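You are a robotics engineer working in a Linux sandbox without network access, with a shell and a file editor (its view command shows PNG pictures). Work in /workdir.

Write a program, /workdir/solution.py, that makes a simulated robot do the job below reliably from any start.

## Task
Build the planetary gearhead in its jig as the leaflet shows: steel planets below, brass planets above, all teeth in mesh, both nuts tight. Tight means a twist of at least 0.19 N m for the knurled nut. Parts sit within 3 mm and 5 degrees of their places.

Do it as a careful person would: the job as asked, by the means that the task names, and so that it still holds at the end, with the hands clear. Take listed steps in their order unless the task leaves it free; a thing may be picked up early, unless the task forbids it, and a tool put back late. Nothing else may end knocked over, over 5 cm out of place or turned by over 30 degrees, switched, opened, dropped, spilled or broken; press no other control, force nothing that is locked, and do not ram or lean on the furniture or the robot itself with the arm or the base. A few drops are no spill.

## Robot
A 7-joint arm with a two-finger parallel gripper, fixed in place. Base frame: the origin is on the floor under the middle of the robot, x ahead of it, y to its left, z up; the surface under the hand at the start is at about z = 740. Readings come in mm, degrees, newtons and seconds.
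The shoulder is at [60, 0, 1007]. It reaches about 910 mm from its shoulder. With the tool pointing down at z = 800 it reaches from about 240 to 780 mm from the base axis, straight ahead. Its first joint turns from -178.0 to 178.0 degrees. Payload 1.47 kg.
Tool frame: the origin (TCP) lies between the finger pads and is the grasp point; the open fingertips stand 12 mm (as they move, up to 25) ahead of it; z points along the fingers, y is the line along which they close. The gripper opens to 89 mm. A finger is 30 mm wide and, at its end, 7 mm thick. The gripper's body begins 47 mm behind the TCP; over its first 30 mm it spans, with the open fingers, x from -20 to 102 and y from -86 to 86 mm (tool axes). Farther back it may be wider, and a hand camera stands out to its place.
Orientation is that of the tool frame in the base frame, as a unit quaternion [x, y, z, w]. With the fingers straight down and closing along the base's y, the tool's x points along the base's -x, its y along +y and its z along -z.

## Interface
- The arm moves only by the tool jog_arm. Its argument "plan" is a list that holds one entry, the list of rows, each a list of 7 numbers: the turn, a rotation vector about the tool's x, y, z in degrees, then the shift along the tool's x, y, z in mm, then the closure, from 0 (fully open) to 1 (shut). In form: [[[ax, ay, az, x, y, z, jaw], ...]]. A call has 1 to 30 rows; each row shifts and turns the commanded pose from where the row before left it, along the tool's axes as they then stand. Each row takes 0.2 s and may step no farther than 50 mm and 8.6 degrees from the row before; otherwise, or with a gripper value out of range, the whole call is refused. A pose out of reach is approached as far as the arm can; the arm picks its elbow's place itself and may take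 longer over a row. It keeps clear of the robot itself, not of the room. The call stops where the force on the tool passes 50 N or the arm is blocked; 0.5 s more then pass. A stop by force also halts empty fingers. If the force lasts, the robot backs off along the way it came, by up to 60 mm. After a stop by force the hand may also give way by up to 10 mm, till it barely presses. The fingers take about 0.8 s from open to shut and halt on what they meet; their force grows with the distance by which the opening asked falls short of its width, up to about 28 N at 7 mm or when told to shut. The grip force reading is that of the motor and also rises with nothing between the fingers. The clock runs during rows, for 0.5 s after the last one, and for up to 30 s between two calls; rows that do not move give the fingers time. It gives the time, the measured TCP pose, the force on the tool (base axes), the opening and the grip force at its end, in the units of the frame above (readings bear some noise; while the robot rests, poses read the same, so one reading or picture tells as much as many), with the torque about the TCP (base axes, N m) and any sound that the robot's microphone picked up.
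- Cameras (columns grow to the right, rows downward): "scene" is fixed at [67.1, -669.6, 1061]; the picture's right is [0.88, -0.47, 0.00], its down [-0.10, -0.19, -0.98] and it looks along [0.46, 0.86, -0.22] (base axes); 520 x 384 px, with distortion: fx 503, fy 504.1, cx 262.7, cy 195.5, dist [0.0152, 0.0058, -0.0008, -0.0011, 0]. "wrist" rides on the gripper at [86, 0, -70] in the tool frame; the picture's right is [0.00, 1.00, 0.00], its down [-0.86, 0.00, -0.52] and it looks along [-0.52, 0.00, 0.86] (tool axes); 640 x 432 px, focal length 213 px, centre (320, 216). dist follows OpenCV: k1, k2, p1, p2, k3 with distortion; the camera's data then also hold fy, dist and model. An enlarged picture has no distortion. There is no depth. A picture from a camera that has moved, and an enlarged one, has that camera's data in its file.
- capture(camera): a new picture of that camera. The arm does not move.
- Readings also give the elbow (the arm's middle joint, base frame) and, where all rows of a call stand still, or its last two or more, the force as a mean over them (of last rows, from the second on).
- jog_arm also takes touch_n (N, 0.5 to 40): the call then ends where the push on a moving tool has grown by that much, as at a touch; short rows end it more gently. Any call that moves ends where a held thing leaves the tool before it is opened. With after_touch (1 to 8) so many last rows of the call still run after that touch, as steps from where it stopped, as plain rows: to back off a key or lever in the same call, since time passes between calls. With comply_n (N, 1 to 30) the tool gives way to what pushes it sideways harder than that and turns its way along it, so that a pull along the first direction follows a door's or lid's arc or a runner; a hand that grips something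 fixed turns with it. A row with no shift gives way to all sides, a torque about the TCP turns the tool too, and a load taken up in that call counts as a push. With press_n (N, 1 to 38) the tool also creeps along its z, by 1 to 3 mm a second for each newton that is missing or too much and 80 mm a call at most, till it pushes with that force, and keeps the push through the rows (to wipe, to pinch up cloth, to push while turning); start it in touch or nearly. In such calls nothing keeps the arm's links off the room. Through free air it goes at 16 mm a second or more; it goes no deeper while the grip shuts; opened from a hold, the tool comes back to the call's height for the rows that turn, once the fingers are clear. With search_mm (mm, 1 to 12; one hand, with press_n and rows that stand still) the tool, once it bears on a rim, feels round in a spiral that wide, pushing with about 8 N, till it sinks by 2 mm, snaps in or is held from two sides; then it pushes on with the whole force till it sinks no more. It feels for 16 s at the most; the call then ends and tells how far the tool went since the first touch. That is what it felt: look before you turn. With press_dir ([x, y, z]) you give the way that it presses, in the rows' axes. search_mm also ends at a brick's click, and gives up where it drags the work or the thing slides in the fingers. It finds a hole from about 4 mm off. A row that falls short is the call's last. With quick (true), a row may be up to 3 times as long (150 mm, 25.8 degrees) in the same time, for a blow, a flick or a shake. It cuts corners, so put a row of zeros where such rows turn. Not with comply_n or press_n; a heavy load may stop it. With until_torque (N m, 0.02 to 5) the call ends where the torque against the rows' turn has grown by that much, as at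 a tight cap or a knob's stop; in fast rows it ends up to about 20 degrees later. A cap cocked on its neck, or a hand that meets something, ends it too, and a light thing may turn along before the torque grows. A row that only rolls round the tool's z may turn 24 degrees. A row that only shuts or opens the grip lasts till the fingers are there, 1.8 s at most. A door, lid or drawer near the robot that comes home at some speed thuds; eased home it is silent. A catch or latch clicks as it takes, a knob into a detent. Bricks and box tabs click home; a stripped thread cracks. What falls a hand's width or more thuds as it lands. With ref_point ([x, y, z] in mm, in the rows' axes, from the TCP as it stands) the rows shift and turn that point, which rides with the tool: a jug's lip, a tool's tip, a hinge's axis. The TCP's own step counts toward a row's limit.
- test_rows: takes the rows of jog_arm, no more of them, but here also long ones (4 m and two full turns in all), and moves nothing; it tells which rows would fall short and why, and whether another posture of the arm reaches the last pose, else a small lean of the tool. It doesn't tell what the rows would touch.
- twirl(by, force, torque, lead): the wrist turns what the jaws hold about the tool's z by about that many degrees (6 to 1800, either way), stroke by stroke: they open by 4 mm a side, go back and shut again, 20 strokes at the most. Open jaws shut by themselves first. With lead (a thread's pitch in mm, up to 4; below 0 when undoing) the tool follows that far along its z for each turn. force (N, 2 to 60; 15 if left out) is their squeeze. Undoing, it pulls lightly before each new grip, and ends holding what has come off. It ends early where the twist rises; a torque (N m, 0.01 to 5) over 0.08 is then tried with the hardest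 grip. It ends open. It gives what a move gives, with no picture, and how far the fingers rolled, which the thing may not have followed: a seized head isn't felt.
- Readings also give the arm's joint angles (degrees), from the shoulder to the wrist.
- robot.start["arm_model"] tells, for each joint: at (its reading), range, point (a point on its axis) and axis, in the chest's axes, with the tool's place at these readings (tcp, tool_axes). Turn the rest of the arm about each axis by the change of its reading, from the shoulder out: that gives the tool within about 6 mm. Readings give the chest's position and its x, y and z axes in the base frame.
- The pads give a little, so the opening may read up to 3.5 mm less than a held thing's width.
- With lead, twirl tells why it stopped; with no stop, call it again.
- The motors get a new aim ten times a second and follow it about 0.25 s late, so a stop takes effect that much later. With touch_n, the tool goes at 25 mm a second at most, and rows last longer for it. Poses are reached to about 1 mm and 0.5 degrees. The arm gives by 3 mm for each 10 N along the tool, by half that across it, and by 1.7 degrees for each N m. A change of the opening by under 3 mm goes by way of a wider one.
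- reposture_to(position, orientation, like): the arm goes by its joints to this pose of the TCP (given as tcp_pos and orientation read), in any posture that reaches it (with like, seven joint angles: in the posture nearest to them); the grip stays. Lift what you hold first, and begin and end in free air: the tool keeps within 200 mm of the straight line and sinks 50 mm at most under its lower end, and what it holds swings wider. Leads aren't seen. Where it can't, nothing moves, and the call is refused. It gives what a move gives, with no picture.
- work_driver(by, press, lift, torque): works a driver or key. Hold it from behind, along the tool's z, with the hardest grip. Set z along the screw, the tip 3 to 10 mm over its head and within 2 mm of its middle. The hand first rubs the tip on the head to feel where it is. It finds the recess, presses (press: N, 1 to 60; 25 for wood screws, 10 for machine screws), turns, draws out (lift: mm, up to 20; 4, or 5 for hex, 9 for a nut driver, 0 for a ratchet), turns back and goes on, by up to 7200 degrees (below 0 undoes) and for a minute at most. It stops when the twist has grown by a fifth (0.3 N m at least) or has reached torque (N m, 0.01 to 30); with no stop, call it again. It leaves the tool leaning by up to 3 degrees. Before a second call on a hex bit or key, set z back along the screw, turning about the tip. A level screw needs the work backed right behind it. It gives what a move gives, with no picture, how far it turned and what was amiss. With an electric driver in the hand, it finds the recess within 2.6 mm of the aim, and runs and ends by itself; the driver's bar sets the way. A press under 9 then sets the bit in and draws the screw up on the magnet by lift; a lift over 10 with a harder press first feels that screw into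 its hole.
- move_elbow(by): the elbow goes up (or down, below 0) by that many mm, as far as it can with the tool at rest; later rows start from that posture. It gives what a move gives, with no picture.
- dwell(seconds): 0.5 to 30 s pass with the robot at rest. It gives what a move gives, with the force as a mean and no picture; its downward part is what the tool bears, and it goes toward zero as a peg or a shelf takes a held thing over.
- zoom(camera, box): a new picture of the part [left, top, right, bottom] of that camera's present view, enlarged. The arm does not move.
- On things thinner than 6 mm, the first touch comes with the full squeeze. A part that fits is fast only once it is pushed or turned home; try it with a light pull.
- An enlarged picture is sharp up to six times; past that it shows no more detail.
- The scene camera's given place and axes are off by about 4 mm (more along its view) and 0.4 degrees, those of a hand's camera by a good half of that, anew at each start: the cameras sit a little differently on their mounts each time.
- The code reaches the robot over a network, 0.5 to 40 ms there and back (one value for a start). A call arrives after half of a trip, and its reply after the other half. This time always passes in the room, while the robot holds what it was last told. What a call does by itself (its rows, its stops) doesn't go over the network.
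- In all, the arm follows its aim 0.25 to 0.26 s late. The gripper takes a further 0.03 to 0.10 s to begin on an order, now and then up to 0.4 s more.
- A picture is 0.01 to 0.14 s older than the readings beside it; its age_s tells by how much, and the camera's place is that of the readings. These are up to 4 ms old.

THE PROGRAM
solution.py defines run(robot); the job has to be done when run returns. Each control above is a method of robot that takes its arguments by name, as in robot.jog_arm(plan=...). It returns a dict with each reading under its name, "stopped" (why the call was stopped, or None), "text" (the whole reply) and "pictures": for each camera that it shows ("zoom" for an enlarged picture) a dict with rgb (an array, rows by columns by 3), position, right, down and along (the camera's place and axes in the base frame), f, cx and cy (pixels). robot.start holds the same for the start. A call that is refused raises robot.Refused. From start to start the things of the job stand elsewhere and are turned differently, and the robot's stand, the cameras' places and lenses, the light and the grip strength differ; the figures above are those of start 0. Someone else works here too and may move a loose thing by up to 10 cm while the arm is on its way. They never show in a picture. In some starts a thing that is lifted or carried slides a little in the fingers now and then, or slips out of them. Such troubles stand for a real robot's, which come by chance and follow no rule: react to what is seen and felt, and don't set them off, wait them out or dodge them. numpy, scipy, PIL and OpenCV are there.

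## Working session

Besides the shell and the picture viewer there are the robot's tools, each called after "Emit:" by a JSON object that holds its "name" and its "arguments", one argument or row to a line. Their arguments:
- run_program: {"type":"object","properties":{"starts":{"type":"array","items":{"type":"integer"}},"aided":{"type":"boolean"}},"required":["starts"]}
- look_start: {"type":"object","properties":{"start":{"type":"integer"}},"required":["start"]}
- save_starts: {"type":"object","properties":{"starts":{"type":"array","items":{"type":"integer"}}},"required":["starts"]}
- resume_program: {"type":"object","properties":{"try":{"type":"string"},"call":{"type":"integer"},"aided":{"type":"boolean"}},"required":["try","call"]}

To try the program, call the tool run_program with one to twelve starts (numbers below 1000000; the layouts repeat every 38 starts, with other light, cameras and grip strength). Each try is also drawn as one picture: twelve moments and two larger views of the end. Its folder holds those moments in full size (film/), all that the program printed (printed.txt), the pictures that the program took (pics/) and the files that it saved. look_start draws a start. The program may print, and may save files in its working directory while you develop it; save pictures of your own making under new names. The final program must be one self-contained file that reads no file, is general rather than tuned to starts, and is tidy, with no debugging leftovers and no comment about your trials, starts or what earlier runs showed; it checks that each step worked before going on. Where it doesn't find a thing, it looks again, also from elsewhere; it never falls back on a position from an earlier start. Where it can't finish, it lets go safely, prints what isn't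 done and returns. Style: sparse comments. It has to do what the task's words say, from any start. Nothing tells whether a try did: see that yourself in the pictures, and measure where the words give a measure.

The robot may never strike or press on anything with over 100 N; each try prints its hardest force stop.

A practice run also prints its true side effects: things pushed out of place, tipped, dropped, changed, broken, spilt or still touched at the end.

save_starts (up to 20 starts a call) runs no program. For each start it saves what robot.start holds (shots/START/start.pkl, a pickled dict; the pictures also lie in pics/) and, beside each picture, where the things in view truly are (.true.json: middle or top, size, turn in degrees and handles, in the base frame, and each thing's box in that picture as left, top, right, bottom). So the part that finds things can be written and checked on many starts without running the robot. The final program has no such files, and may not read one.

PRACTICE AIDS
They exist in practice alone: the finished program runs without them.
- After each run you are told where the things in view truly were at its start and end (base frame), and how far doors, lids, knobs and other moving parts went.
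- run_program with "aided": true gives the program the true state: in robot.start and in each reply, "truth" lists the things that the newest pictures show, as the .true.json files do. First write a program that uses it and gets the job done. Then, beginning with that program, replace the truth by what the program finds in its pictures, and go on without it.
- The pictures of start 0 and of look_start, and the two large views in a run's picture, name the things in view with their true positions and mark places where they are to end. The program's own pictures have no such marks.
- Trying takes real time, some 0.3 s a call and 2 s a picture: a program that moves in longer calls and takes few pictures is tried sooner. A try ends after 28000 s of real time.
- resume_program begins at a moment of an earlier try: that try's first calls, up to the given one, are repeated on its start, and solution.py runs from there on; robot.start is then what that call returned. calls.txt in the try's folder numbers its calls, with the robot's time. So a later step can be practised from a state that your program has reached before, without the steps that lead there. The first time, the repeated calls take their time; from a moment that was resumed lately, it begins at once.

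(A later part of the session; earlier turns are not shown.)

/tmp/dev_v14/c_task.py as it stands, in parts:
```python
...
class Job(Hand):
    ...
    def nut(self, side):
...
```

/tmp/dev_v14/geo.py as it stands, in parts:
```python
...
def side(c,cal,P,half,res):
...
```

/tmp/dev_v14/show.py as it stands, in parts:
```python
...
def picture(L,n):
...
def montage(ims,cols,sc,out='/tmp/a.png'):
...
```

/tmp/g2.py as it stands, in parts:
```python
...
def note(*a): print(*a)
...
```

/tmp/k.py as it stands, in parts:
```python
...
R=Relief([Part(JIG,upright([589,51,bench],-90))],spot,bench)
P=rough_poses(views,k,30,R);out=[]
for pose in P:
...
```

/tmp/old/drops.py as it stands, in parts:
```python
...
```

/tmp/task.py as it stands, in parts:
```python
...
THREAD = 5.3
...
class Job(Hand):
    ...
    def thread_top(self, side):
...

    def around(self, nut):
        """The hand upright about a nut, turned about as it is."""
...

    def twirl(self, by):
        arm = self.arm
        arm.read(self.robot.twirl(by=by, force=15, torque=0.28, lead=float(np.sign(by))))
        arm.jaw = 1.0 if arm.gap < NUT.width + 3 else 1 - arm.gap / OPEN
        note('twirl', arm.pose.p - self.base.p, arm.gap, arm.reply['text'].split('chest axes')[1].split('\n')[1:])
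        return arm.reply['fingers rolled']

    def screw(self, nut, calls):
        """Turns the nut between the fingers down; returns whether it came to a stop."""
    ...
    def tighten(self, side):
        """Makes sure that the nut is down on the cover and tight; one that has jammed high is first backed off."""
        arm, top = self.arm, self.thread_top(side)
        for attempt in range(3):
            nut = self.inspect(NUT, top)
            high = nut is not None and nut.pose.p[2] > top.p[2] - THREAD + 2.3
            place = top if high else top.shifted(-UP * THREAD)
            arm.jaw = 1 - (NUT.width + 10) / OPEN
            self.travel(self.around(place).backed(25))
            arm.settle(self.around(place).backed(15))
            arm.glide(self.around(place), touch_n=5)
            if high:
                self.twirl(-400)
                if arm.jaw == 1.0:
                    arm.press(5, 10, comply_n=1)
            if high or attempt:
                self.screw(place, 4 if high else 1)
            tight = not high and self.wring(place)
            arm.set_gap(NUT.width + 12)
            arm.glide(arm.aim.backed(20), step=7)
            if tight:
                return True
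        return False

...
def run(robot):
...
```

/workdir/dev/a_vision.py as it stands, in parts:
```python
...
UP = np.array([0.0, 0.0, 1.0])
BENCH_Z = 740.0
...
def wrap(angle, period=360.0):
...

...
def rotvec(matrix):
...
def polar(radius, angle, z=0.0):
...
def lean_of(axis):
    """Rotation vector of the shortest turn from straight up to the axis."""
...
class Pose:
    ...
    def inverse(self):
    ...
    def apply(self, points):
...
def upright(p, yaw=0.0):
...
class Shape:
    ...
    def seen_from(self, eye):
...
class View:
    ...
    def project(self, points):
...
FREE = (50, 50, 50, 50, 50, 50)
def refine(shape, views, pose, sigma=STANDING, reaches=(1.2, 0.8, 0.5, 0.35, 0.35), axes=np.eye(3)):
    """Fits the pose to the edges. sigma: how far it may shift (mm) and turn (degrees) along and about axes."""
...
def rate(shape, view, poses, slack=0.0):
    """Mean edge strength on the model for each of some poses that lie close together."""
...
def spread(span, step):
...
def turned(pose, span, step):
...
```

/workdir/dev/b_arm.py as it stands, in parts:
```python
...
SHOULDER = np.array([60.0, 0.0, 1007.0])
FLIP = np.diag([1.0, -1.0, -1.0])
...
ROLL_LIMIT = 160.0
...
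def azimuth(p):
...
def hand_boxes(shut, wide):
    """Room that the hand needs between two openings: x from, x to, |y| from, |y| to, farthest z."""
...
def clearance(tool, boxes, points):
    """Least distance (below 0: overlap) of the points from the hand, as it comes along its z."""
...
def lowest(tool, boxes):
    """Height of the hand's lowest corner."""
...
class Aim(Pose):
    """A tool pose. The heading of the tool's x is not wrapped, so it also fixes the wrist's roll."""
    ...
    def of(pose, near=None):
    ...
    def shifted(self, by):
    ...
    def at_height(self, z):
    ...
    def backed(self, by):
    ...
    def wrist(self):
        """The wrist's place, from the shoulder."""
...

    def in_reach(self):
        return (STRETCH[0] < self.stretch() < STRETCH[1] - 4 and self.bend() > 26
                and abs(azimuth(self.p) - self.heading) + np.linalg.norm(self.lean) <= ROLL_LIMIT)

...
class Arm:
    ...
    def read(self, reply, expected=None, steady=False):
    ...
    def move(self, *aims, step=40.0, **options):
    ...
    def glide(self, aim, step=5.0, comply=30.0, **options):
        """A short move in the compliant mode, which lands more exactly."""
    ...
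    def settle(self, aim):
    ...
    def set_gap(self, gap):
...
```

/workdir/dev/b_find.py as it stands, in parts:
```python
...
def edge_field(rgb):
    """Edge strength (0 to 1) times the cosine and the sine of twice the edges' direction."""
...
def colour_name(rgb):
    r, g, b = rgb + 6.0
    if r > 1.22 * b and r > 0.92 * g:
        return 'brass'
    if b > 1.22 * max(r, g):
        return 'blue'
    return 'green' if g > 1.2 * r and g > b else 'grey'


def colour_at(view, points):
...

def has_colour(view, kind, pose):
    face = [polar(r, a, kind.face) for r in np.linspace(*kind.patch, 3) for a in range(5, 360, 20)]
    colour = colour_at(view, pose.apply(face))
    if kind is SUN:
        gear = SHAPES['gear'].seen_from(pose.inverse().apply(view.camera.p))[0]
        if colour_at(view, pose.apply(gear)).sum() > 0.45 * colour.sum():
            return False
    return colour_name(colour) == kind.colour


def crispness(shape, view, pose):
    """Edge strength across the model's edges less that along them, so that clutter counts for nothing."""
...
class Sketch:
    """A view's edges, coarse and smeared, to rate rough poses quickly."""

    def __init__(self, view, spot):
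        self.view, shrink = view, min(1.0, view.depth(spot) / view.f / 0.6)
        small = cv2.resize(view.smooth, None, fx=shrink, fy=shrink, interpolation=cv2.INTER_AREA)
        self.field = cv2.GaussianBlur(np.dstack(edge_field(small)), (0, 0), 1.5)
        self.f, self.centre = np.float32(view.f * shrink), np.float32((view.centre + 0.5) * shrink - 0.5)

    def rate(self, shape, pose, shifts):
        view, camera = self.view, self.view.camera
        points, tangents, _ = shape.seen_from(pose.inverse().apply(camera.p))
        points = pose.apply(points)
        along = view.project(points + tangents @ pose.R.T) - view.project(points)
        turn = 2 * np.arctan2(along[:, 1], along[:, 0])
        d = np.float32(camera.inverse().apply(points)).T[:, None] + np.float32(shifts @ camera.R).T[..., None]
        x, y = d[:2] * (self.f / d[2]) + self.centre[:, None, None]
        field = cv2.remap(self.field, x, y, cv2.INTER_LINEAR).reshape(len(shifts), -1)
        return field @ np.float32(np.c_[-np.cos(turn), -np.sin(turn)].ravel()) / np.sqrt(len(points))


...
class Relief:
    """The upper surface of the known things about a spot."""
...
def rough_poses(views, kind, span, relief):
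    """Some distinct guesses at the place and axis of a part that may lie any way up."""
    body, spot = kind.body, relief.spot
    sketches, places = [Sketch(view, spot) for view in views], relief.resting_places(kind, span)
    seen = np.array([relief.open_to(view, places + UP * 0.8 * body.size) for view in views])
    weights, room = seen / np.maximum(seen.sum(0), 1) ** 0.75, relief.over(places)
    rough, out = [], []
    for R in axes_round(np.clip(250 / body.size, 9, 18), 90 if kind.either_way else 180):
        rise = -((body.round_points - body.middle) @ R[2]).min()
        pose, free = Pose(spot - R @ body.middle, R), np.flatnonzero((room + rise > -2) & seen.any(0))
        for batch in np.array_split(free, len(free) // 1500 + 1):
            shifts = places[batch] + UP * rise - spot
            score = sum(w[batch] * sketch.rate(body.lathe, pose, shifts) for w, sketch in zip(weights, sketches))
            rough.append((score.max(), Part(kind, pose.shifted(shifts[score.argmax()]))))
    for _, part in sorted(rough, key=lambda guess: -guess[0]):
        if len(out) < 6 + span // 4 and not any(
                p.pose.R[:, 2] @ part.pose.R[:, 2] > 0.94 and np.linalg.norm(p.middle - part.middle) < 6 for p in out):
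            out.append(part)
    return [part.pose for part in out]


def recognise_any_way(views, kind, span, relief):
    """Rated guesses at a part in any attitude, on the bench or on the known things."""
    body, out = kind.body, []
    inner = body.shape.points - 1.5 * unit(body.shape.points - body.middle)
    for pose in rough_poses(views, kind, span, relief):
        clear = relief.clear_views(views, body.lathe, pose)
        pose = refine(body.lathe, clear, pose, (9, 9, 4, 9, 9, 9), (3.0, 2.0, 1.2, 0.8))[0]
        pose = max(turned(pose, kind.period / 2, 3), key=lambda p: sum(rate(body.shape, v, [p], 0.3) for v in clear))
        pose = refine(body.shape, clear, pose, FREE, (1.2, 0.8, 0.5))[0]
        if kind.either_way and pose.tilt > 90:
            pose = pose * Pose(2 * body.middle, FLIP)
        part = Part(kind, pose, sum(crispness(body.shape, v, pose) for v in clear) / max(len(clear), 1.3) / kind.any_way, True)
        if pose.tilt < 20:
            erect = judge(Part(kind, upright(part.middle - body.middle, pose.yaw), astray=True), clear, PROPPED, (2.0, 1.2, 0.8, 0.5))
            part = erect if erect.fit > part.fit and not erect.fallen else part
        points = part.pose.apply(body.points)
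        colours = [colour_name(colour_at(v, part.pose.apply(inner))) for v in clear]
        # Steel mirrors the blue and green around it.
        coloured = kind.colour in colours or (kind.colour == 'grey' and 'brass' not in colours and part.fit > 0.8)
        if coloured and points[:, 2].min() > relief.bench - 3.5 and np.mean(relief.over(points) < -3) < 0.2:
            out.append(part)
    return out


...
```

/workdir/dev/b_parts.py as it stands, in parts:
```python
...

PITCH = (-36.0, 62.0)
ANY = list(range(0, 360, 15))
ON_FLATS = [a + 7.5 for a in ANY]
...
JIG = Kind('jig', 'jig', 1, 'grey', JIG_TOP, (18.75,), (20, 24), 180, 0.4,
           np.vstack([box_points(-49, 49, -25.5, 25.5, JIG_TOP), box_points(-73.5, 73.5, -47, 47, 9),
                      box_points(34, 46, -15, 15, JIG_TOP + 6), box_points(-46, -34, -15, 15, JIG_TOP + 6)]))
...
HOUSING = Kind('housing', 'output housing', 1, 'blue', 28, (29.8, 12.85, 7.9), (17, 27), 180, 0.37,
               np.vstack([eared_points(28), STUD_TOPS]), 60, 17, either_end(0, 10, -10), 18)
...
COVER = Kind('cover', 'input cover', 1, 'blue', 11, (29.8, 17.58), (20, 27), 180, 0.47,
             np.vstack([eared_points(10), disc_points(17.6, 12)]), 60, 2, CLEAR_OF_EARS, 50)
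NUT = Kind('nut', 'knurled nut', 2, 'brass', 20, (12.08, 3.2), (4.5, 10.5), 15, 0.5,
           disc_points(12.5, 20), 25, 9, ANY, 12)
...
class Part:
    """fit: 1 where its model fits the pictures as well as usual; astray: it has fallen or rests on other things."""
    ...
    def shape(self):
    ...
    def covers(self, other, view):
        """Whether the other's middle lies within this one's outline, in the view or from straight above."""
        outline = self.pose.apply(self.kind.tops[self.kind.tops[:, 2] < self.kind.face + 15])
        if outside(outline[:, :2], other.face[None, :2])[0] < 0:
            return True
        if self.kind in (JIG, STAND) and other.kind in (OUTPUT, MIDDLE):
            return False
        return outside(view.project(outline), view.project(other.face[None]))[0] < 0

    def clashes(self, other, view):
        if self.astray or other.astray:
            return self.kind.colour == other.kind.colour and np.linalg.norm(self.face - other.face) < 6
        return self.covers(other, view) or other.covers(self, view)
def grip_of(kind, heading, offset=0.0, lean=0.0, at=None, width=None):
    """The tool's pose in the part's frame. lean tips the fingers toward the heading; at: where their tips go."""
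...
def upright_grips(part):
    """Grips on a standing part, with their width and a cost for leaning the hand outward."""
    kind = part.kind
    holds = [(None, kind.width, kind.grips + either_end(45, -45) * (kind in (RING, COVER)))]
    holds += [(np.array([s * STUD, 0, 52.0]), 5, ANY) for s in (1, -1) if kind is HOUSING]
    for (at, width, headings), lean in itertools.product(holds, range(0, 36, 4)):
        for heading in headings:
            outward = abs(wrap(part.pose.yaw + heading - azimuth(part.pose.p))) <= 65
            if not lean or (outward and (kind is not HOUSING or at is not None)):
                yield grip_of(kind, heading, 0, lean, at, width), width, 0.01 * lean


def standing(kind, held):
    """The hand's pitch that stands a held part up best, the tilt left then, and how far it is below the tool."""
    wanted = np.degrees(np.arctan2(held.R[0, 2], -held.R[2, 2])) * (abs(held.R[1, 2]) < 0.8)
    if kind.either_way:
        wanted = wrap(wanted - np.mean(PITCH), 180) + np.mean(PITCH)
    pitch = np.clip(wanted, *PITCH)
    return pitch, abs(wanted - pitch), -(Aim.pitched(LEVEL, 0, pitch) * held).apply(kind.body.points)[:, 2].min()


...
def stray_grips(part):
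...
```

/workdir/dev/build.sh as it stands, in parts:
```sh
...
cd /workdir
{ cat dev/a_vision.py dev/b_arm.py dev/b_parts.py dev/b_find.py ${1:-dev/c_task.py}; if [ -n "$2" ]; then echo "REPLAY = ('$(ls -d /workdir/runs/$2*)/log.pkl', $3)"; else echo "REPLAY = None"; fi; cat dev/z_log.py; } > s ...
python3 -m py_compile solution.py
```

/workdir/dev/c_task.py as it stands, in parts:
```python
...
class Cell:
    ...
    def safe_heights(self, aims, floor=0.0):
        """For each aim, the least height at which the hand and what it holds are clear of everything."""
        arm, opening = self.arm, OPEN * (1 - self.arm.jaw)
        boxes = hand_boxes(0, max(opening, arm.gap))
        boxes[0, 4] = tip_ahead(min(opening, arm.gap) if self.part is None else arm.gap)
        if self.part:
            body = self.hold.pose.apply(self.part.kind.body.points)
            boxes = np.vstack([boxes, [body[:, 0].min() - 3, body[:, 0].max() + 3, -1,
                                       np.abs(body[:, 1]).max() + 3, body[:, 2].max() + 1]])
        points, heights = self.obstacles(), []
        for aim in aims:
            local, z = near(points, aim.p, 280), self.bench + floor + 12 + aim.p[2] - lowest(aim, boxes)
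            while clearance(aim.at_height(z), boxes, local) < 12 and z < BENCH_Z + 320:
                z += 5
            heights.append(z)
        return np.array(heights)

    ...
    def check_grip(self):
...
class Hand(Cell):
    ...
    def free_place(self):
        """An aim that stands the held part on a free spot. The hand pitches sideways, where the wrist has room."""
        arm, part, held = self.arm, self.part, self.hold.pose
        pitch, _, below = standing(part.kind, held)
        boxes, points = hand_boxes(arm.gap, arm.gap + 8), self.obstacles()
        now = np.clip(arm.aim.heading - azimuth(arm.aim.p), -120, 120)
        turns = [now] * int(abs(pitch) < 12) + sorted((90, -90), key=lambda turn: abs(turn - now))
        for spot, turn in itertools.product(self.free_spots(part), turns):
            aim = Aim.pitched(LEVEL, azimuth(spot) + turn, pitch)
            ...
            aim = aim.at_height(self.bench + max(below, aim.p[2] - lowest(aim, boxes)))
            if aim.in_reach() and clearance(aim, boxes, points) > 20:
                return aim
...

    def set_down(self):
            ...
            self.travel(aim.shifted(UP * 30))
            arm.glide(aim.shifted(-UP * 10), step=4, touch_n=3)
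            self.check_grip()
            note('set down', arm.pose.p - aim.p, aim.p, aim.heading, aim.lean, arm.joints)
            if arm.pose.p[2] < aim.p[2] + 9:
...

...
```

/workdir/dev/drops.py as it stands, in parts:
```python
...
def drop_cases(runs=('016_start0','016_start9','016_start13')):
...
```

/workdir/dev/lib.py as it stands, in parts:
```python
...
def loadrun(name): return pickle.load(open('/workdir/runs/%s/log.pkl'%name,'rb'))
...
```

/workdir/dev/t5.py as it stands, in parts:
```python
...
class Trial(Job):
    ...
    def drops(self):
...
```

```bash
cd /workdir; cp -r dev dev_bak_018; python3 - <<'E'
import re
def sub(f,a,b,n=1):
    s=open(f).read();assert s.count(a)>=1,(f,a);assert n!=1 or s.count(a)==1,(f,a,s.count(a));open(f,'w').write(s.replace(a,b))
F='dev/b_find.py';P='dev/b_parts.py';A='dev/b_arm.py';C='dev/c_task.py'
sub(F,'''    r, g, b = rgb + 6.0
    if r > 1.22 * b and r > 0.92 * g:
        return 'brass'
    if b > 1.22 * max(r, g):
        return 'blue'
    return 'green' if g > 1.2 * r and g > b else 'grey'
''','''    r, g, b = np.moveaxis(rgb + 6.0, -1, 0)
    tests = [(r > 1.22 * b) & (r > 0.92 * g), b > 1.22 * np.maximum(r, g), (g > 1.2 * r) & (g > b)]
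    return np.select(tests, ['brass', 'blue', 'green'], 'grey')
''')
sub(F,'''def has_colour(view, kind, pose):
''','''def has_colour(view, kind, pose):
    """The sun also has to show its dark teeth, the cover the pale hub of its upper side."""
''')
sub(F,'''            return False
    return colour_name(colour) == kind.colour''','''            return False
    if kind is COVER:
        hub = colour_at(view, pose.apply([polar(14.5, a, 12) for a in range(0, 360, 20)]))
        if hub[0] + 6 < 1.7 * (colour[0] + 6):
            return False
    return bool(colour_name(colour) == kind.colour)''')
sub(F,'''    """A view's edges, coarse and smeared, to rate rough poses quickly."""

    def __init__(self, view, spot):''','''    """A view's edges that border on the colour, coarse and smeared, to rate rough poses quickly."""

    def __init__(self, view, spot, colour):''')
sub(F,'''        self.field = cv2.GaussianBlur(np.dstack(edge_field(small)), (0, 0), 1.5)
''','''        tinted = cv2.dilate(np.uint8((colour_name(small) == colour) | (colour != 'blue')), np.ones((7, 7)))
        self.field = cv2.GaussianBlur(np.dstack(edge_field(small)) * tinted[..., None], (0, 0), 1.5)
''')
sub(F,"[Sketch(view, spot) for view in views], relief","[Sketch(view, spot, kind.colour) for view in views], relief")
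sub(F,'''        pose = refine(body.shape, clear, pose, FREE, (1.2, 0.8, 0.5))[0]
        if kind.either_way and pose.tilt > 90:
            pose = pose * Pose(2 * body.middle, FLIP)
''','''        wrong_side = kind is COVER and pose.tilt < 45 and not any(has_colour(v, kind, pose) for v in clear)
        if wrong_side or (kind.either_way and pose.tilt > 90):
            pose = pose * Pose(UP * 10 if wrong_side else 2 * body.middle, FLIP)
        pose = refine(body.shape, clear, pose, FREE, (1.2, 0.8, 0.5))[0]
''')
sub(P,'''    if kind.either_way:
        wanted = wrap(wanted - np.mean(PITCH), 180) + np.mean(PITCH)
    pitch = np.clip(wanted, *PITCH)
''','''    limits = (-36.0, 76.0 if kind.radius > 20 else 62.0)
    if kind.either_way:
        wanted = wrap(wanted - np.mean(limits), 180) + np.mean(limits)
    pitch = np.clip(wanted, *limits)
''')
sub(P,"PITCH = (-36.0, 62.0)\n","")
sub(P,'''    """Grips on a standing part, with their width and a cost for leaning the hand outward."""''',
'''    """Grips on a standing part, with their width and a cost for leaning outward and for letting the part swing."""''')
sub(P,'''                yield grip_of(kind, heading, 0, lean, at, width), width, 0.01 * lean''',
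'''                swing = abs(np.cos(np.radians(heading))) * (at is not None)
                yield grip_of(kind, heading, 0, lean, at, width), width, 0.01 * lean + 0.6 * swing''')
sub(A,'''    def in_reach(self):''','''    def limb_room(self, points):
        """Least distance of the points from the wrist and the forearm."""
        joints = [self.backed(120).p, self.backed(270).p, SHOULDER + self.wrist(), SHOULDER]
        line = np.vstack([np.linspace(a, b, 15) for a, b in zip(joints, joints[1:])])
        return float(cKDTree(line).query(points)[0].min()) - 60.0

    def in_reach(self):''')
sub(C,'''            body = self.hold.pose.apply(self.part.kind.body.points)
            boxes = np.vstack([boxes, [body[:, 0].min() - 3, body[:, 0].max() + 3, -1,
                                       np.abs(body[:, 1]).max() + 3, body[:, 2].max() + 1]])
''','''            x, y, z = self.hold.pose.apply(self.part.kind.body.points).T
            sag = 20 if self.hold.width < 8 else 1
            boxes = np.vstack([boxes, [x.min() - 3, x.max() + 3, -1, np.abs(y).max() + 3, z.max() + sag]])
''')
sub(C,'''                z += 5
            heights.append(z)''','''                z += 5
            while aim.R[2, 2] > -0.77 and aim.at_height(z).limb_room(points) < 10 and z < BENCH_Z + 320:
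                z += 5
            heights.append(z)''')
sub(C,'''        turns = [now] * int(abs(pitch) < 12) + sorted((90, -90), key=lambda turn: abs(turn - now))''',
'''        aside = min(90, ROLL_LIMIT - 4 - abs(pitch))
        turns = [now] * int(abs(pitch) < 12) + sorted((aside, -aside), key=lambda turn: abs(turn - now))''')
sub(C,"            if aim.in_reach() and clearance(aim, boxes, points) > 20:","            if aim.in_reach() and clearance(aim, boxes, points) > 20 and aim.limb_room(points) > 15:")
sub(C,"step=4, touch_n=3)\n            self.check_grip()\n            note('set down'","step=4, touch_n=9 if self.part.kind is HOUSING else 3)\n            self.check_grip()\n            note('set down'")
E
grep -n PITCH dev/[abc]_*.py; dev/build.sh; python3 dev/undef.py; OMP_NUM_THREADS=1 timeout 500 python3 /tmp/k.py
```

```text
[{'name': 'output housing', 'centre': [290.0, 222.0, 770.0], 'size': [96.0, 60.0, 95.0], 'yaw': -73.0, 'tilt': 90, 'foot_top_z': [721.0, 819.0]}]
[319.65 235.92 778.24] [ 25.03 -77.04   0.  ] -> [319.88 237.15 777.31] [ 24.8  -79.78   0.  ] 0.11 0.35 3.7889073886176448
[321.65 235.92 779.29] [-36.82  82.13   0.  ] -> [321.   235.82 780.22] [-32.17  84.96   0.  ] 0.13 0.25 -8.716699886489096
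[323.65 233.92 792.98] [-30.59  94.15   0.  ] -> [323.7  234.19 792.87] [-28.66  92.5    0.  ] 0.13 0.30 0.5931163751718032
[317.65 245.92 785.24] [ 25.03 -77.04   0.  ] -> [317.32 246.3  783.47] [ 25.   -79.59   0.  ] 0.13 0.33 3.967400033183594
[323.65 225.92 775.85] [ 36.77 -72.17   0.  ] -> [324.2  225.48 774.41] [ 36.05 -75.1    0.  ] 0.11 0.32 -9.163484862701466
[323.65 237.92 799.98] [-30.59  94.15   0.  ] -> [323.61 237.63 797.56] [-28.35  93.66   0.  ] 0.09 0.27 2.9869419022707007
[321.65 235.92 786.29] [-36.82  82.13   0.  ] -> [320.58 236.13 783.02] [-32.17  84.88   0.  ] 0.13 0.26 -5.6016585851365335
[325.65 225.92 782.85] [ 36.77 -72.17   0.  ] -> [325.51 226.14 782.1 ] [ 35.08 -73.11   0.  ] 0.10 0.27 -4.343344704218907
[325.65 229.92 797.66] [-44.95  88.21   0.  ] -> [326.33 229.32 795.81] [-43.36  86.79   0.  ] 0.10 0.25 2.94656851202069
[319.65 235.92 793.66] [-12.67  80.     0.  ] -> [319.   235.81 793.22] [-16.56  78.45   0.  ] 0.12 0.20 6.575929741741675
[303.65 229.92 781.97] [ 20.03 -69.16   0.  ] -> [303.87 230.25 783.28] [ 19.43 -69.94   0.  ] 0.11 0.28 -1.5629210609988604
[317.65 213.92 790.66] [-44.95  88.21   0.  ] -> [317.51 214.08 788.86] [-46.13  87.02   0.  ] 0.10 0.21 -5.760296905165433
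[313.65 225.92 801.49] [-58.19  80.09   0.  ] -> [313.9  225.8  801.84] [-57.75  82.42   0.  ] 0.11 0.18 4.6275681743836685
```

View /tmp/a.png

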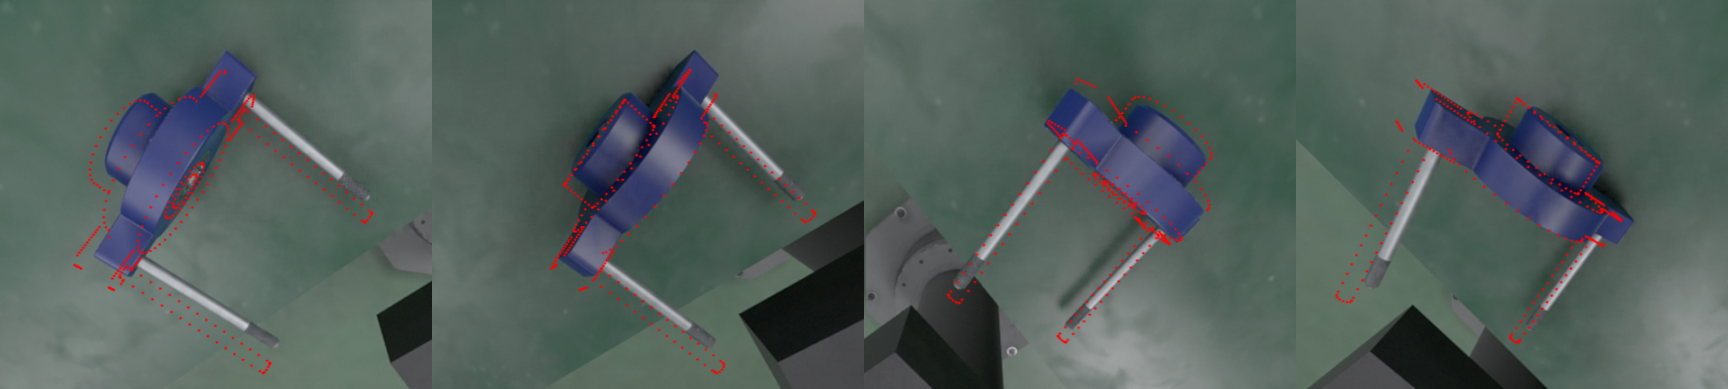

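```bash
cd /workdir; sed -i 's/rough_poses(views,k,30,R)/rough_poses(views,k,43,R)/' /tmp/k.py; OMP_NUM_THREADS=1 timeout 500 python3 /tmp/k.py | head -8; (OMP_NUM_THREADS=1 timeout 500 python3 dev/test_any.py $(seq 0 2 28) > /tmp/e.txt &  OMP_NUM_THREADS=1 timeout 500 python3 dev/test_any.py $(seq 1 2 29) > /tmp/o.txt; wait); sort -n /tmp/e.txt /tmp/o.txt
```

```text
[{'name': 'output housing', 'centre': [290.0, 222.0, 770.0], 'size': [96.0, 60.0, 95.0], 'yaw': -73.0, 'tilt': 90, 'foot_top_z': [721.0, 819.0]}]
[322.65 226.92 778.24] [ 25.03 -77.04   0.  ] -> [322.97 226.15 779.05] [ 24.85 -79.35   0.  ] 0.10 0.36 9.436939357997971
[322.65 234.92 792.98] [-30.59  94.15   0.  ] -> [323.02 235.   791.66] [-29.56  92.53   0.  ] 0.12 0.29 -0.38123481622699273
[320.65 238.92 779.29] [-36.82  82.13   0.  ] -> [320.13 238.84 779.6 ] [-31.65  85.54   0.  ] 0.13 0.27 -9.74885169231004
[318.65 240.92 785.24] [ 25.03 -77.04   0.  ] -> [318.22 241.25 786.79] [ 24.05 -76.93   0.  ] 0.12 0.29 11.014275137270943
[324.65 234.92 799.98] [-30.59  94.15   0.  ] -> [325.09 235.83 798.08] [-28.13  92.16   0.  ] 0.11 0.32 6.610299973497149
[320.65 236.92 786.29] [-36.82  82.13   0.  ] -> [320.32 236.68 784.15] [-31.7   84.88   0.  ] 0.12 0.25 -4.45559505718245
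[322.65 234.92 780.54] [ 30.42 -84.7    0.  ] -> [321.94 235.05 776.84] [ 28.72 -86.4    0.  ] 0.14 0.64 3.9044147892410592
0 sun tilt 101/94.0 [-0.26  1.77 -0.96] low -1.2 fit 0.84 other 0.52 9.9s
1 output tilt 0/0.9 [0.39 0.37 0.91] low 24.7 fit 1.26 other 0.52 30.3s
2 steel tilt 180/0.2 [-0.03  0.32  0.04] low 0.1 fit 1.54 other 0.00 5.1s
3 nut tilt 89/88.4 [0.26 0.39 0.01] low 0.5 fit 0.98 other 0.71 7.9s
4 middle tilt 180/178.0 [ 0.44  0.13 -1.6 ] low -1.7 fit 0.98 other 0.75 20.7s
5 brass tilt 89/83.8 [0.24 0.18 0.12] low 0.1 fit 0.94 other 0.00 5.0s
6 steel tilt 0/0.7 [0.49 0.16 0.76] low 24.8 fit 1.50 other 0.61 5.3s
7 brass tilt 89/85.5 [ 0.51  0.38 -1.29] low -1.2 fit 0.92 other 0.00 5.3s
8 nut tilt 180/179.1 [-0.38  0.23 -0.04] low -0.4 fit 1.07 other 0.00 8.5s
9 steel tilt 180/0.1 [-0.1  -0.03  0.02] low 0.1 fit 1.51 other 0.00 5.3s
10 brass tilt 180/0.3 [ 0.29 -0.07  0.55] low 0.6 fit 1.34 other 0.00 5.7s
11 cover tilt 23/22.9 [0.58 0.48 0.46] low 0.1 fit 1.34 other 0.59 44.1s
12 housing tilt 46/45.5 [-0.04 -0.13 -0.47] low -2.0 fit 1.17 other 0.49 68.9s
13 sun tilt 101/92.0 [ 1.03  0.41 -0.02] low -0.2 fit 1.06 other 0.55 8.9s
14 output tilt 85/85.0 [-0.03 -0.4  -0.13] low -0.4 fit 1.01 other 0.50 32.2s
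15 steel tilt 89/89.7 [ 0.63 -0.61 -0.35] low 0.3 fit 1.00 other 0.00 3.6s
16 nut tilt 180/179.7 [0.04 0.11 0.17] low 0.1 fit 1.00 other 0.00 7.0s
17 nut tilt 89/88.6 [ 0.17  0.05 -0.05] low 0.7 fit 0.99 other 0.00 5.9s
18 steel tilt 89/88.7 [ 0.3   0.3  -0.24] low 0.4 fit 0.93 other 0.00 4.7s
19 brass tilt 180/0.6 [ 0.69 -0.06  0.66] low 0.9 fit 1.33 other 0.00 4.4s
20 ring tilt 24/23.8 [-0.13 -0.34  0.01] low 0.1 fit 1.25 other 0.41 35.0s
21 sun tilt 101/98.4 [-0.94  0.64  0.94] low 1.1 fit 1.01 other 0.50 12.9s
22 output tilt 72/71.9 [ 0.35 -0.01  0.29] low 8.6 fit 0.93 other 0.45 45.3s
23 steel tilt 0/0.4 [-0.52  0.09  0.67] low 24.8 fit 1.46 other 0.00 5.3s
24 nut tilt 89/87.2 [-0.03 -0.44  0.67] low 1.3 fit 1.00 other 0.00 9.3s
25 middle tilt 134/130.7 [0.15 0.01 0.44] low -0.7 fit 0.85 other 0.46 21.7s
26 steel tilt 0/90.0 [23.57 -1.95 30.55] low 35.2 fit 0.44 other 0.43 5.6s
27 nut tilt 180/179.3 [-0.74  0.22  0.11] low -0.1 fit 1.09 other 0.00 8.4s
28 ring tilt 29/31.3 [0.51 0.4  0.09] low -1.2 fit 1.25 other 0.00 48.7s
29 housing tilt 89/98.6 [-54.72  -3.91  34.13] low 15.0 fit 0.53 other 0.47 53.1s
```

```bash
cd /workdir; cat > /tmp/k2.py <<'E'
exec(open('/workdir/dev/drops.py').read())
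L,F=loadrun('018_start10')
f=[f for f in F if f[0]=='stock'][-1]
v0=View(picture(L,f[2]),np.zeros(6));m=v0.told.inverse()*Pose(f[3],f[4]);mount=np.r_[m.p,rotvec(m.R)]
cases=[([View(picture(L,n),mount) for n in (112,116,118,120)],np.array([295.65,231.92,752]),np.array([290,222,770]))]
del L,F
c=drop_cases()[29];cases.append((c['views'],np.r_[c['centre'][:2]+[5,-5],752],c['centre']))
k=HOUSING;body=k.body;bench=740.29;ims=[]
for views,spot,centre in cases:
    R=Relief([Part(JIG,upright([900,51,bench],-90))],spot,bench)
    t=time.time();P=rough_poses(views,k,43,R);out=[];print(time.time()-t)
    sk=[Sketch(v,spot,'grey') for v in views];shifts=np.array(list(itertools.product(spread(9,3),repeat=3)))
    for pose in P:
        q=refine(body.lathe, views, pose, (9, 9, 4, 9, 9, 9), (3.0, 2.0, 1.2, 0.8))[0]
        spins=turned(q,90,6);sc=np.array([sum(s.rate(body.shape,p,shifts) for s in sk) for p in spins])
        i,j=np.unravel_index(sc.argmax(),sc.shape);p=spins[i].shifted(shifts[j])
        p,s=refine(body.shape, views, p, FREE, (5,3,2,1.2, 0.8, 0.5))
        c=np.mean([crispness(body.shape,v,p) for v in views])/.33;out.append((c,p))
        print(pose.apply(body.middle),lean_of(pose.R[:,2]),'->',p.apply(UP*47.5)-centre,lean_of(p.R[:,2]),'%.2f'%sc.max(),'%.2f'%c,p.apply(body.points)[:,2].min()-bench)
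    print(time.time()-t)
    p=max(out,key=lambda o:o[0])[1]
    for v in views:
        im=bright(v.rgb)
        for q in v.project(p.apply(body.shape.seen_from(p.inverse().apply(v.camera.p))[0])): cv2.circle(im,tuple(int(x) for x in np.round(q*16)),12,(255,0,0),-1,cv2.LINE_AA,4)
        ims.append(im[:,80:560])
montage(ims,4,0.8)
E
OMP_NUM_THREADS=1 timeout 560 python3 /tmp/k2.py
```

```text
102.59092402458191
[322.65 226.92 778.24] [ 25.03 -77.04   0.  ] -> [-0.21  1.64 -0.34] [ 26.57 -85.95   0.  ] 12.81 1.13 -1.4022130477742394
[322.65 234.92 792.98] [-30.59  94.15   0.  ] -> [60.6  23.12  6.69] [-27.69  93.95   0.  ] 10.30 0.47 -12.360771406079834
[320.65 238.92 779.29] [-36.82  82.13   0.  ] -> [64.29 21.72  1.15] [-26.25  84.71   0.  ] 6.46 0.39 -0.3284327112152141
[318.65 240.92 785.24] [ 25.03 -77.04   0.  ] -> [-6.83 18.34 14.8 ] [ 26.24 -77.49   0.  ] 8.10 0.39 -1.563667290211015
[324.65 234.92 799.98] [-30.59  94.15   0.  ] -> [61.18 21.05  6.32] [-28.3   93.79   0.  ] 8.55 0.45 -12.684595446693947
[320.65 236.92 786.29] [-36.82  82.13   0.  ] -> [61.71 28.74  6.92] [-30.48  86.37   0.  ] 5.90 0.29 7.28258541682635
[322.65 234.92 780.54] [ 30.42 -84.7    0.  ] -> [-0.22  1.65 -0.35] [ 26.55 -85.98   0.  ] 22.00 1.13 -1.4118956917509422
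[318.65 236.92 793.66] [-12.67  80.     0.  ] -> [66.03 19.45 19.66] [-22.3   77.11   0.  ] 4.64 0.26 -3.916975041505111
[322.65 236.92 792.24] [ 25.03 -77.04   0.  ] -> [ 1.2  -2.66 16.65] [ 26.2  -84.01   0.  ] 8.20 0.46 15.31982297037473
[326.65 228.92 797.66] [-44.95  88.21   0.  ] -> [60.68 26.14  8.7 ] [-33.19  93.94   0.  ] 3.81 0.30 -9.517602902536737
[324.65 234.92 806.98] [-30.59  94.15   0.  ] -> [64.03 27.84 22.07] [-30.87  94.24   0.  ] 3.84 0.27 3.431007393979371
[302.65 230.92 781.97] [ 20.03 -69.16   0.  ] -> [-16.49   0.05  24.96] [ 19.77 -69.73   0.  ] 7.02 0.31 -1.629352642259164
[316.65 216.92 790.66] [-44.95  88.21   0.  ] -> [45.77 18.39  2.4 ] [-43.01  88.73   0.  ] 5.52 0.26 -13.468162019974443
[308.65 228.92 780.54] [ 30.42 -84.7    0.  ] -> [-13.56  -1.54  10.35] [ 26.54 -87.53   0.  ] 7.35 0.40 5.631307567532758
[314.65 224.92 801.49] [-58.19  80.09   0.  ] -> [48.42 24.05 16.77] [-55.    84.77   0.  ] 5.97 0.25 -1.7993048954680262
[292.65 238.92 778.12] [-25.03  77.04   0.  ] -> [34.54 26.55 14.21] [-26.19  77.9    0.  ] 4.97 0.25 -0.23191907298860315
124.54340505599976
99.64337754249573
[603.7  454.2  786.66] [-12.67  80.     0.  ] -> [-0.78 -0.54  3.11] [-15.39  87.22   0.  ] 10.02 0.85 2.0983290661579304
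[615.7 464.2 794.5] [ 15.49 -97.78   0.  ] -> [-53.89  10.39   8.1 ] [ 19.15 -96.25   0.  ] 4.58 0.49 10.975131743781048
[615.7 460.2 801.5] [ 15.49 -97.78   0.  ] -> [-53.92  -1.77  25.19] [ 18.58 -96.73   0.  ] 8.51 0.46 13.540790576999484
[603.7  452.2  782.13] [ 17.14 -88.35   0.  ] -> [-67.76 -10.02   6.02] [ 16.86 -91.23   0.  ] 9.06 0.48 -11.658431713994787
[613.7 462.2 808.5] [ 15.49 -97.78   0.  ] -> [-52.81  -7.27  25.86] [ 18.13 -96.93   0.  ] 10.58 0.46 6.48817157196936
[603.7  464.2  779.66] [-12.67  80.     0.  ] -> [2.13 4.93 5.55] [-15.28  80.1    0.  ] 8.86 0.55 -6.9515981606685955
[617.7 454.2 800.1] [ 30.59 -94.15   0.  ] -> [-60.47 -18.83  15.58] [ 32.19 -93.36   0.  ] 3.67 0.28 5.227673876481958
[617.7  454.2  793.66] [-12.67  80.     0.  ] -> [13.02  7.13 24.79] [-15.    76.41   0.  ] 6.50 0.34 5.882288217709856
[601.7  454.2  789.13] [ 17.14 -88.35   0.  ] -> [-68.79  -7.66  18.29] [ 16.41 -91.35   0.  ] 10.79 0.46 0.4193087644720208
[607.7  444.2  792.12] [-25.03  77.04   0.  ] -> [ 3.78 -2.68 14.65] [-21.    77.69   0.  ] 6.43 0.37 9.329252142778387
[617.7  444.2  794.88] [ -0. -99.   0.] -> [-53.77 -12.97  18.1 ] [  3.32 -97.47   0.  ] 3.51 0.26 3.0817968177971125
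[605.7  440.2  780.18] [ 0. 81. -0.] -> [  3.89 -25.22   5.59] [ 0.38 81.96 -0.  ] 9.25 0.30 -17.371655638114817
[627.7  464.2  779.64] [ 12.67 -80.     0.  ] -> [-43.94  -5.62   3.18] [ 11.68 -79.7    0.  ] 7.60 0.36 -15.781122271810318
[607.7  450.2  771.31] [-10.94  62.04   0.  ] -> [-6.94 -0.77  6.42] [-13.61  64.98   0.  ] 7.18 0.36 -4.68346048853698
[617.7  452.2  782.61] [-10.32  89.41   0.  ] -> [ 1.03 -1.34  2.76] [-12.51  89.26   0.  ] 8.37 0.70 2.647935930851645
[601.7  452.2  796.13] [ 17.14 -88.35   0.  ] -> [-64.45 -18.21   8.93] [ 16.07 -94.45   0.  ] 4.58 0.31 -7.401937704013335
126.7947325706482
```

View /tmp/a.png

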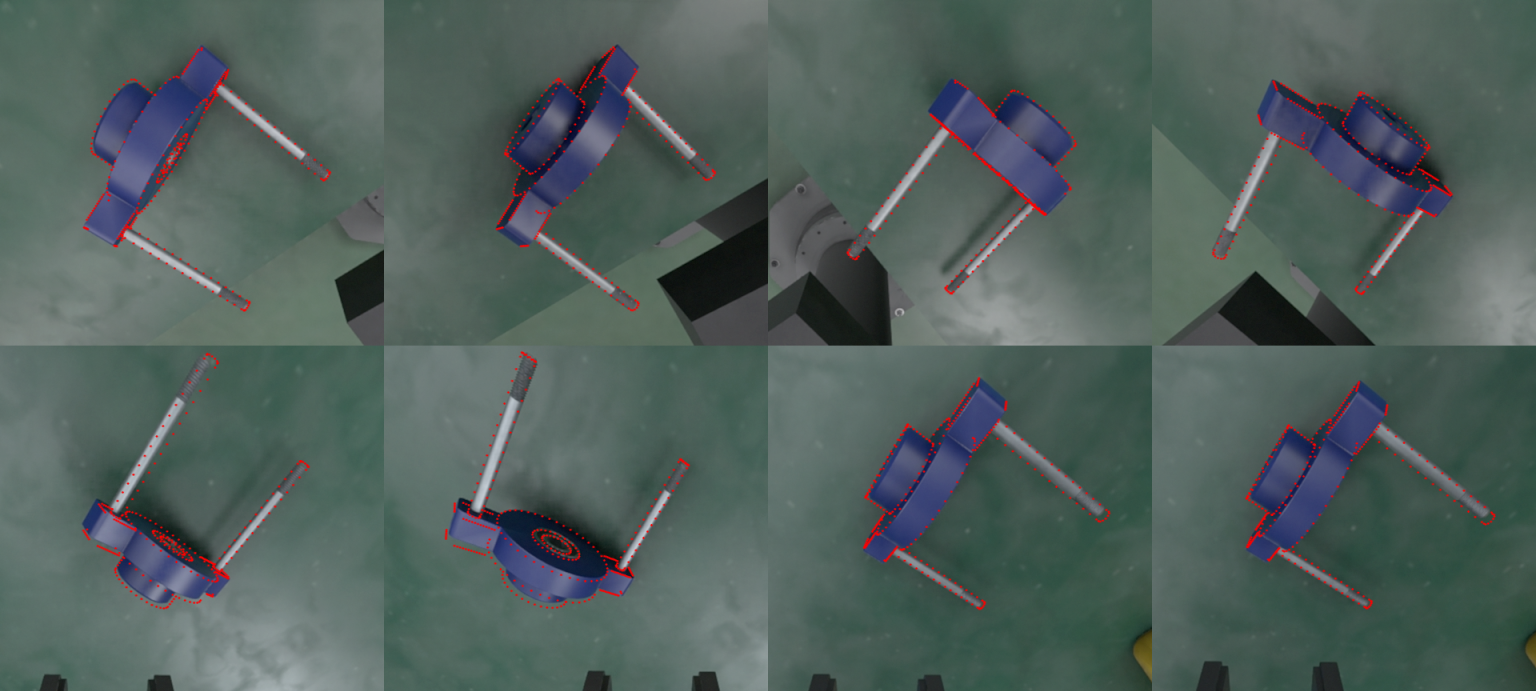

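```bash
cd /workdir; python3 - <<'E'
def sub(f,a,b,n=1):
    s=open(f).read();assert s.count(a)>=1,(f,a);assert n!=1 or s.count(a)==1,(f,a,s.count(a));open(f,'w').write(s.replace(a,b))
F='dev/b_find.py';P='dev/b_parts.py';A='dev/b_arm.py';C='dev/c_task.py'
sub(F,'''def recognise_any_way(views''','''def by_studs(views, pose):
    """The round edges of a lying housing are faint, so its studs have to settle its pose."""
    shape, sketches = HOUSING.body.shape, [Sketch(view, pose.p, 'grey') for view in views]
    shifts = np.array(list(itertools.product(spread(9, 3), repeat=3)))
    for span, step in ((90, 6), (12, 3)):
        poses = turned(pose, span, step)
        scores = np.array([sum(sketch.rate(shape, p, shifts) for sketch in sketches) for p in poses])
        i, j = np.unravel_index(scores.argmax(), scores.shape)
        pose = refine(shape, views, poses[i].shifted(shifts[j]), FREE, (5.0, 3.0, 2.0, 1.2))[0]
    return pose


def recognise_any_way(views''')
sub(F,'''        pose = max(turned(pose, kind.period / 2, 3), key=lambda p: sum(rate(body.shape, v, [p], 0.3) for v in clear))
''','''        pose = max(turned(pose, kind.period / 2, 3), key=lambda p: sum(rate(body.shape, v, [p], 0.3) for v in clear))
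        if kind is HOUSING and pose.tilt > 60:
            pose = by_studs(clear, pose)
''')
E
cat > /tmp/k3.py <<'E'
exec(open('/workdir/dev/drops.py').read())
def note(*a): print(*a)
exec(open('/workdir/dev/c_task.py').read().split('class Cell')[0])
L,F=loadrun('018_start10')
f=[f for f in F if f[0]=='stock'][-1]
v0=View(picture(L,f[2]),np.zeros(6));m=v0.told.inverse()*Pose(f[3],f[4]);mount=np.r_[m.p,rotvec(m.R)]
cases=[([View(picture(L,n),mount) for n in (112,116,118,120)],np.array([295.65,231.92,752]),np.array([290,222,770]))]
del L,F
c=drop_cases()[29];cases.append((c['views'],np.r_[c['centre'][:2]+[5,-5],752],c['centre']))
k=HOUSING;body=k.body;bench=740.29
views,spot,centre=cases[int(sys.argv[1])]
R=Relief([Part(JIG,upright([900,51,bench],-90))],spot,bench)
t=time.time();G=sorted(recognise_any_way(views,k,43,R),key=lambda p:-p.fit);print(time.time()-t)
for g in G[:4]: print(g.pose.apply(UP*47.5)-centre,g.pose.tilt,g.fit)
p=G[0];o=sorted(stray_grips(p),key=lambda o:o[2]);n=0
for grip,w,cost in o:
    a=Aim.of(p.pose*grip)
    if a.in_reach() and lowest(a,hand_boxes(w,w+8))>bench+.3 and clearance(grip,hand_boxes(w+4,w+8),k.body.points)>0:
        print(w,'%.2f'%cost,grip.p,a.heading,a.lean,standing(k,grip.inverse()));n+=1
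        if n>3: break
E
(OMP_NUM_THREADS=1 timeout 560 python3 /tmp/k3.py 0 > /tmp/e.txt & OMP_NUM_THREADS=1 timeout 560 python3 /tmp/k3.py 1 >/tmp/o.txt; wait); cat /tmp/e.txt /tmp/o.txt
```

```text
165.8787386417389
[-0.21  1.64 -0.29] 89.96545793704884 1.1329860430772118
[-0.22  1.64 -0.33] 89.97059064789809 1.1264641513880553
[ 0.26 -0.92  5.19] 90.35755021211679 0.6404047603432734
[-13.3   -2.23  -0.7 ] 90.54742663702235 0.4828828945521599
5.2 0.01 [-45.68   9.91  78.17] 197.1555713994864 [  4.41 -14.3    0.  ] (np.float64(75.00000000000001), np.float64(0.0), np.float64(78.16572179615633))
5.2 0.01 [-42.79   4.88  76.61] 197.15557139948638 [  4.41 -14.3    0.  ] (np.float64(75.00000000000001), np.float64(0.0), np.float64(76.6128075255412))
5.2 0.01 [-46.06  10.58  75.27] 197.1555713994864 [  4.41 -14.3    0.  ] (np.float64(75.00000000000001), np.float64(0.0), np.float64(75.26794431728912))
5.2 0.02 [-47.6   13.26  79.2 ] 197.1555713994864 [  4.41 -14.3    0.  ] (np.float64(75.00000000000001), np.float64(0.0), np.float64(79.20099797656641))
170.54230952262878
[-0.46 -0.39 -0.2 ] 89.97394667533796 1.1491553415522804
[-0.45 -0.38 -0.2 ] 89.95894995439768 1.1477682289746953
[ 3.27 -0.24  7.16] 81.27479145496227 0.5541364332737085
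[-52.72  -7.35  25.37] 98.61255880966596 0.520081160069284
5.2 0.60 [ 42.22 -19.47  73.03] 10.891046084298026 [28.96  8.32 -0.  ] (np.float64(76.0), np.float64(11.000000000000014), np.float64(79.77793865786478))
5.2 0.60 [ 42.24 -19.63  70.03] 10.891046084298019 [28.96  8.32 -0.  ] (np.float64(76.0), np.float64(11.000000000000014), np.float64(76.86705147903677))
5.2 0.64 [ 42.25 -19.79  67.04] 10.891046084298011 [28.96  8.32 -0.  ] (np.float64(76.0), np.float64(11.000000000000014), np.float64(73.9561643002088))
5.2 0.66 [ 42.44 -21.46  73.13] 10.891046084298019 [28.96  8.32 -0.  ] (np.float64(76.0), np.float64(11.000000000000014), np.float64(80.2617824490641))
```

```bash
cd /workdir; python3 - <<'E'
def sub(f,a,b,n=1):
    s=open(f).read();assert s.count(a)>=1,(f,a);assert n!=1 or s.count(a)==1,(f,a,s.count(a));open(f,'w').write(s.replace(a,b))
C='dev/c_task.py'
sub(C,'''    def twirl(self, by):
        arm = self.arm
        arm.read(self.robot.twirl(by=by, force=15, torque=0.28, lead=float(np.sign(by))))''','''    def twirl(self, by, force=15):
        arm = self.arm
        arm.read(self.robot.twirl(by=by, force=force, torque=0.28, lead=float(np.sign(by))))''')
sub(C,'''            if high or attempt:
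                self.screw(place, 4 if high else 1)
            tight = not high and self.wring(place)
''','''                self.screw(place, 4)
            else:
                self.twirl(720, 60)
            tight = not high and self.wring(place)
''')
E
cat > dev/t7.py <<'E'
_Job2 = Job


class Job(_Job2):
    def yaws(self, tag):
        seen = self.robot.capture(camera='scene')['truth']
        note('NUTS', tag, [(t['yaw'], t['centre'][1:]) for t in seen if 'nut' in t['name']])

    def twirl(self, by, force=15):
        out = super().twirl(by, force)
        self.yaws('twirl %d' % force)
        return out

    def wring(self, nut):
        out = super().wring(nut)
        self.yaws('wring %s' % out)
        return out

    def regrip(self, nut, turn):
        arm = self.arm
        arm.set_gap(NUT.width + 10)
        start = Aim(self.around(nut).p, azimuth(nut.p) + turn)
        arm.move(start)
        arm.settle(start)
        arm.set_gap(0)

    def build(self):
        super().build()
        seen = self.robot.capture(camera='scene')['truth']
        note('END', [(t['name'][:6], t['centre'], t['tilt']) for t in seen])
        if not self.ladder:
            return
        arm, place = self.arm, self.thread_top(-1).shifted(-UP * THREAD)
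        arm.glide(self.around(place), touch_n=5)
        for i, torque in enumerate((0.1, 0.14, 0.18, 0.22, 0.3, 0.3, 0.3)):
            self.regrip(place, -20 + 4 * i)
            arm.run([[0, 0, -1.5, 0, 0, 0, arm.jaw]] * 20, until_torque=torque)
            self.yaws('undo %.2f %s %s %s' % (torque, arm.stopped[:17], arm.pose.heading - azimuth(place.p) + 20 - 4 * i, arm.reply['moment']))
        arm.read(self.robot.twirl(by=-60, force=60, torque=0.4))
        self.yaws('twirl back')
        for i, torque in enumerate((0.06, 0.06, 0.06, 0.09, 0.12, 0.15, 0.18, 0.21, 0.24)):
            self.regrip(place, 40 - 4 * i)
            arm.run([[0, 0, 1.5, 0, 0, 0, arm.jaw]] * 30, until_torque=torque)
            self.yaws('do %.2f %s %s %s' % (torque, arm.stopped[:17], arm.pose.heading - azimuth(place.p) - 40 + 4 * i, arm.reply['moment']))
        arm.set_gap(NUT.width + 12)
        arm.glide(arm.aim.backed(20), step=7)

    ladder = True


E
cat > /tmp/d.py <<'E'
J = 'jig'
DROPS = {(729, 372): {}, (360, -51): {COVER: [J]}, (316, 72): {}, (711, 73): {}}
E
cat dev/c_task.py dev/t6.py dev/t7.py /tmp/d.py > /tmp/task.py; dev/build.sh /tmp/task.py; python3 dev/undef.py; cat /tmp/g2.py | head -30
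```

```text
attr? self ladder 2132
exec(open('/workdir/dev/lib.py').read())
def note(*a): print(*a)
exec(open('/workdir/dev/c_task.py').read())
h=Hand.__new__(Hand);h.jig=upright([560,60,740],20);h.failed=[];J=h.jig
lev=lambda z,t=0:J*upright(UP*(54+z),t)
low=[Part(JIG,J),Part(HOUSING,J*upright(UP*26)),Part(OUTPUT,lev(-44,24))]
full=low+[Part(RING,lev(0)),Part(RING,lev(21.5)),Part(COVER,lev(43)),Part(SUN,lev(29))]
def case(k,tilt,u,x,y,z,things):
    R=J.R@rot(polar(tilt,u+90));m=J.apply([x,y,z-((k.body.points-k.body.middle)@R[2]).min()]);p=Part(k,Pose(m-R@k.body.middle,R),astray=True);t=time.time()
    g,w,c=h.any_grip(p,np.vstack([q.tops for q in things]))
    if g is None: print(k.name,tilt,u,x,y,'none');return
    a=Aim.of(p.pose*g);pitch,left,below=standing(k,g.inverse())
    print(k.name,'tilt',tilt,u,'at',x,y,z,'cost %.2f head %.0f lean %.0f'%(c,a.heading-20,np.linalg.norm(a.lean)),'mid',g.inverse().apply(k.body.middle)-UP*tip_ahead(w),'pitch %.0f left %.0f'%(pitch,left),'%.1fs'%(time.time()-t),flush=True)
case(STEEL,90,0,10,36,8,low);case(NUT,90,0,0,39,8,full);case(NUT,180,0,30,40,8,full);case(SUN,101,0,0,38,8,full);case(NUT,90,0,0,19,109,full);case(STEEL,0,0,0,0,62.2,low)
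```

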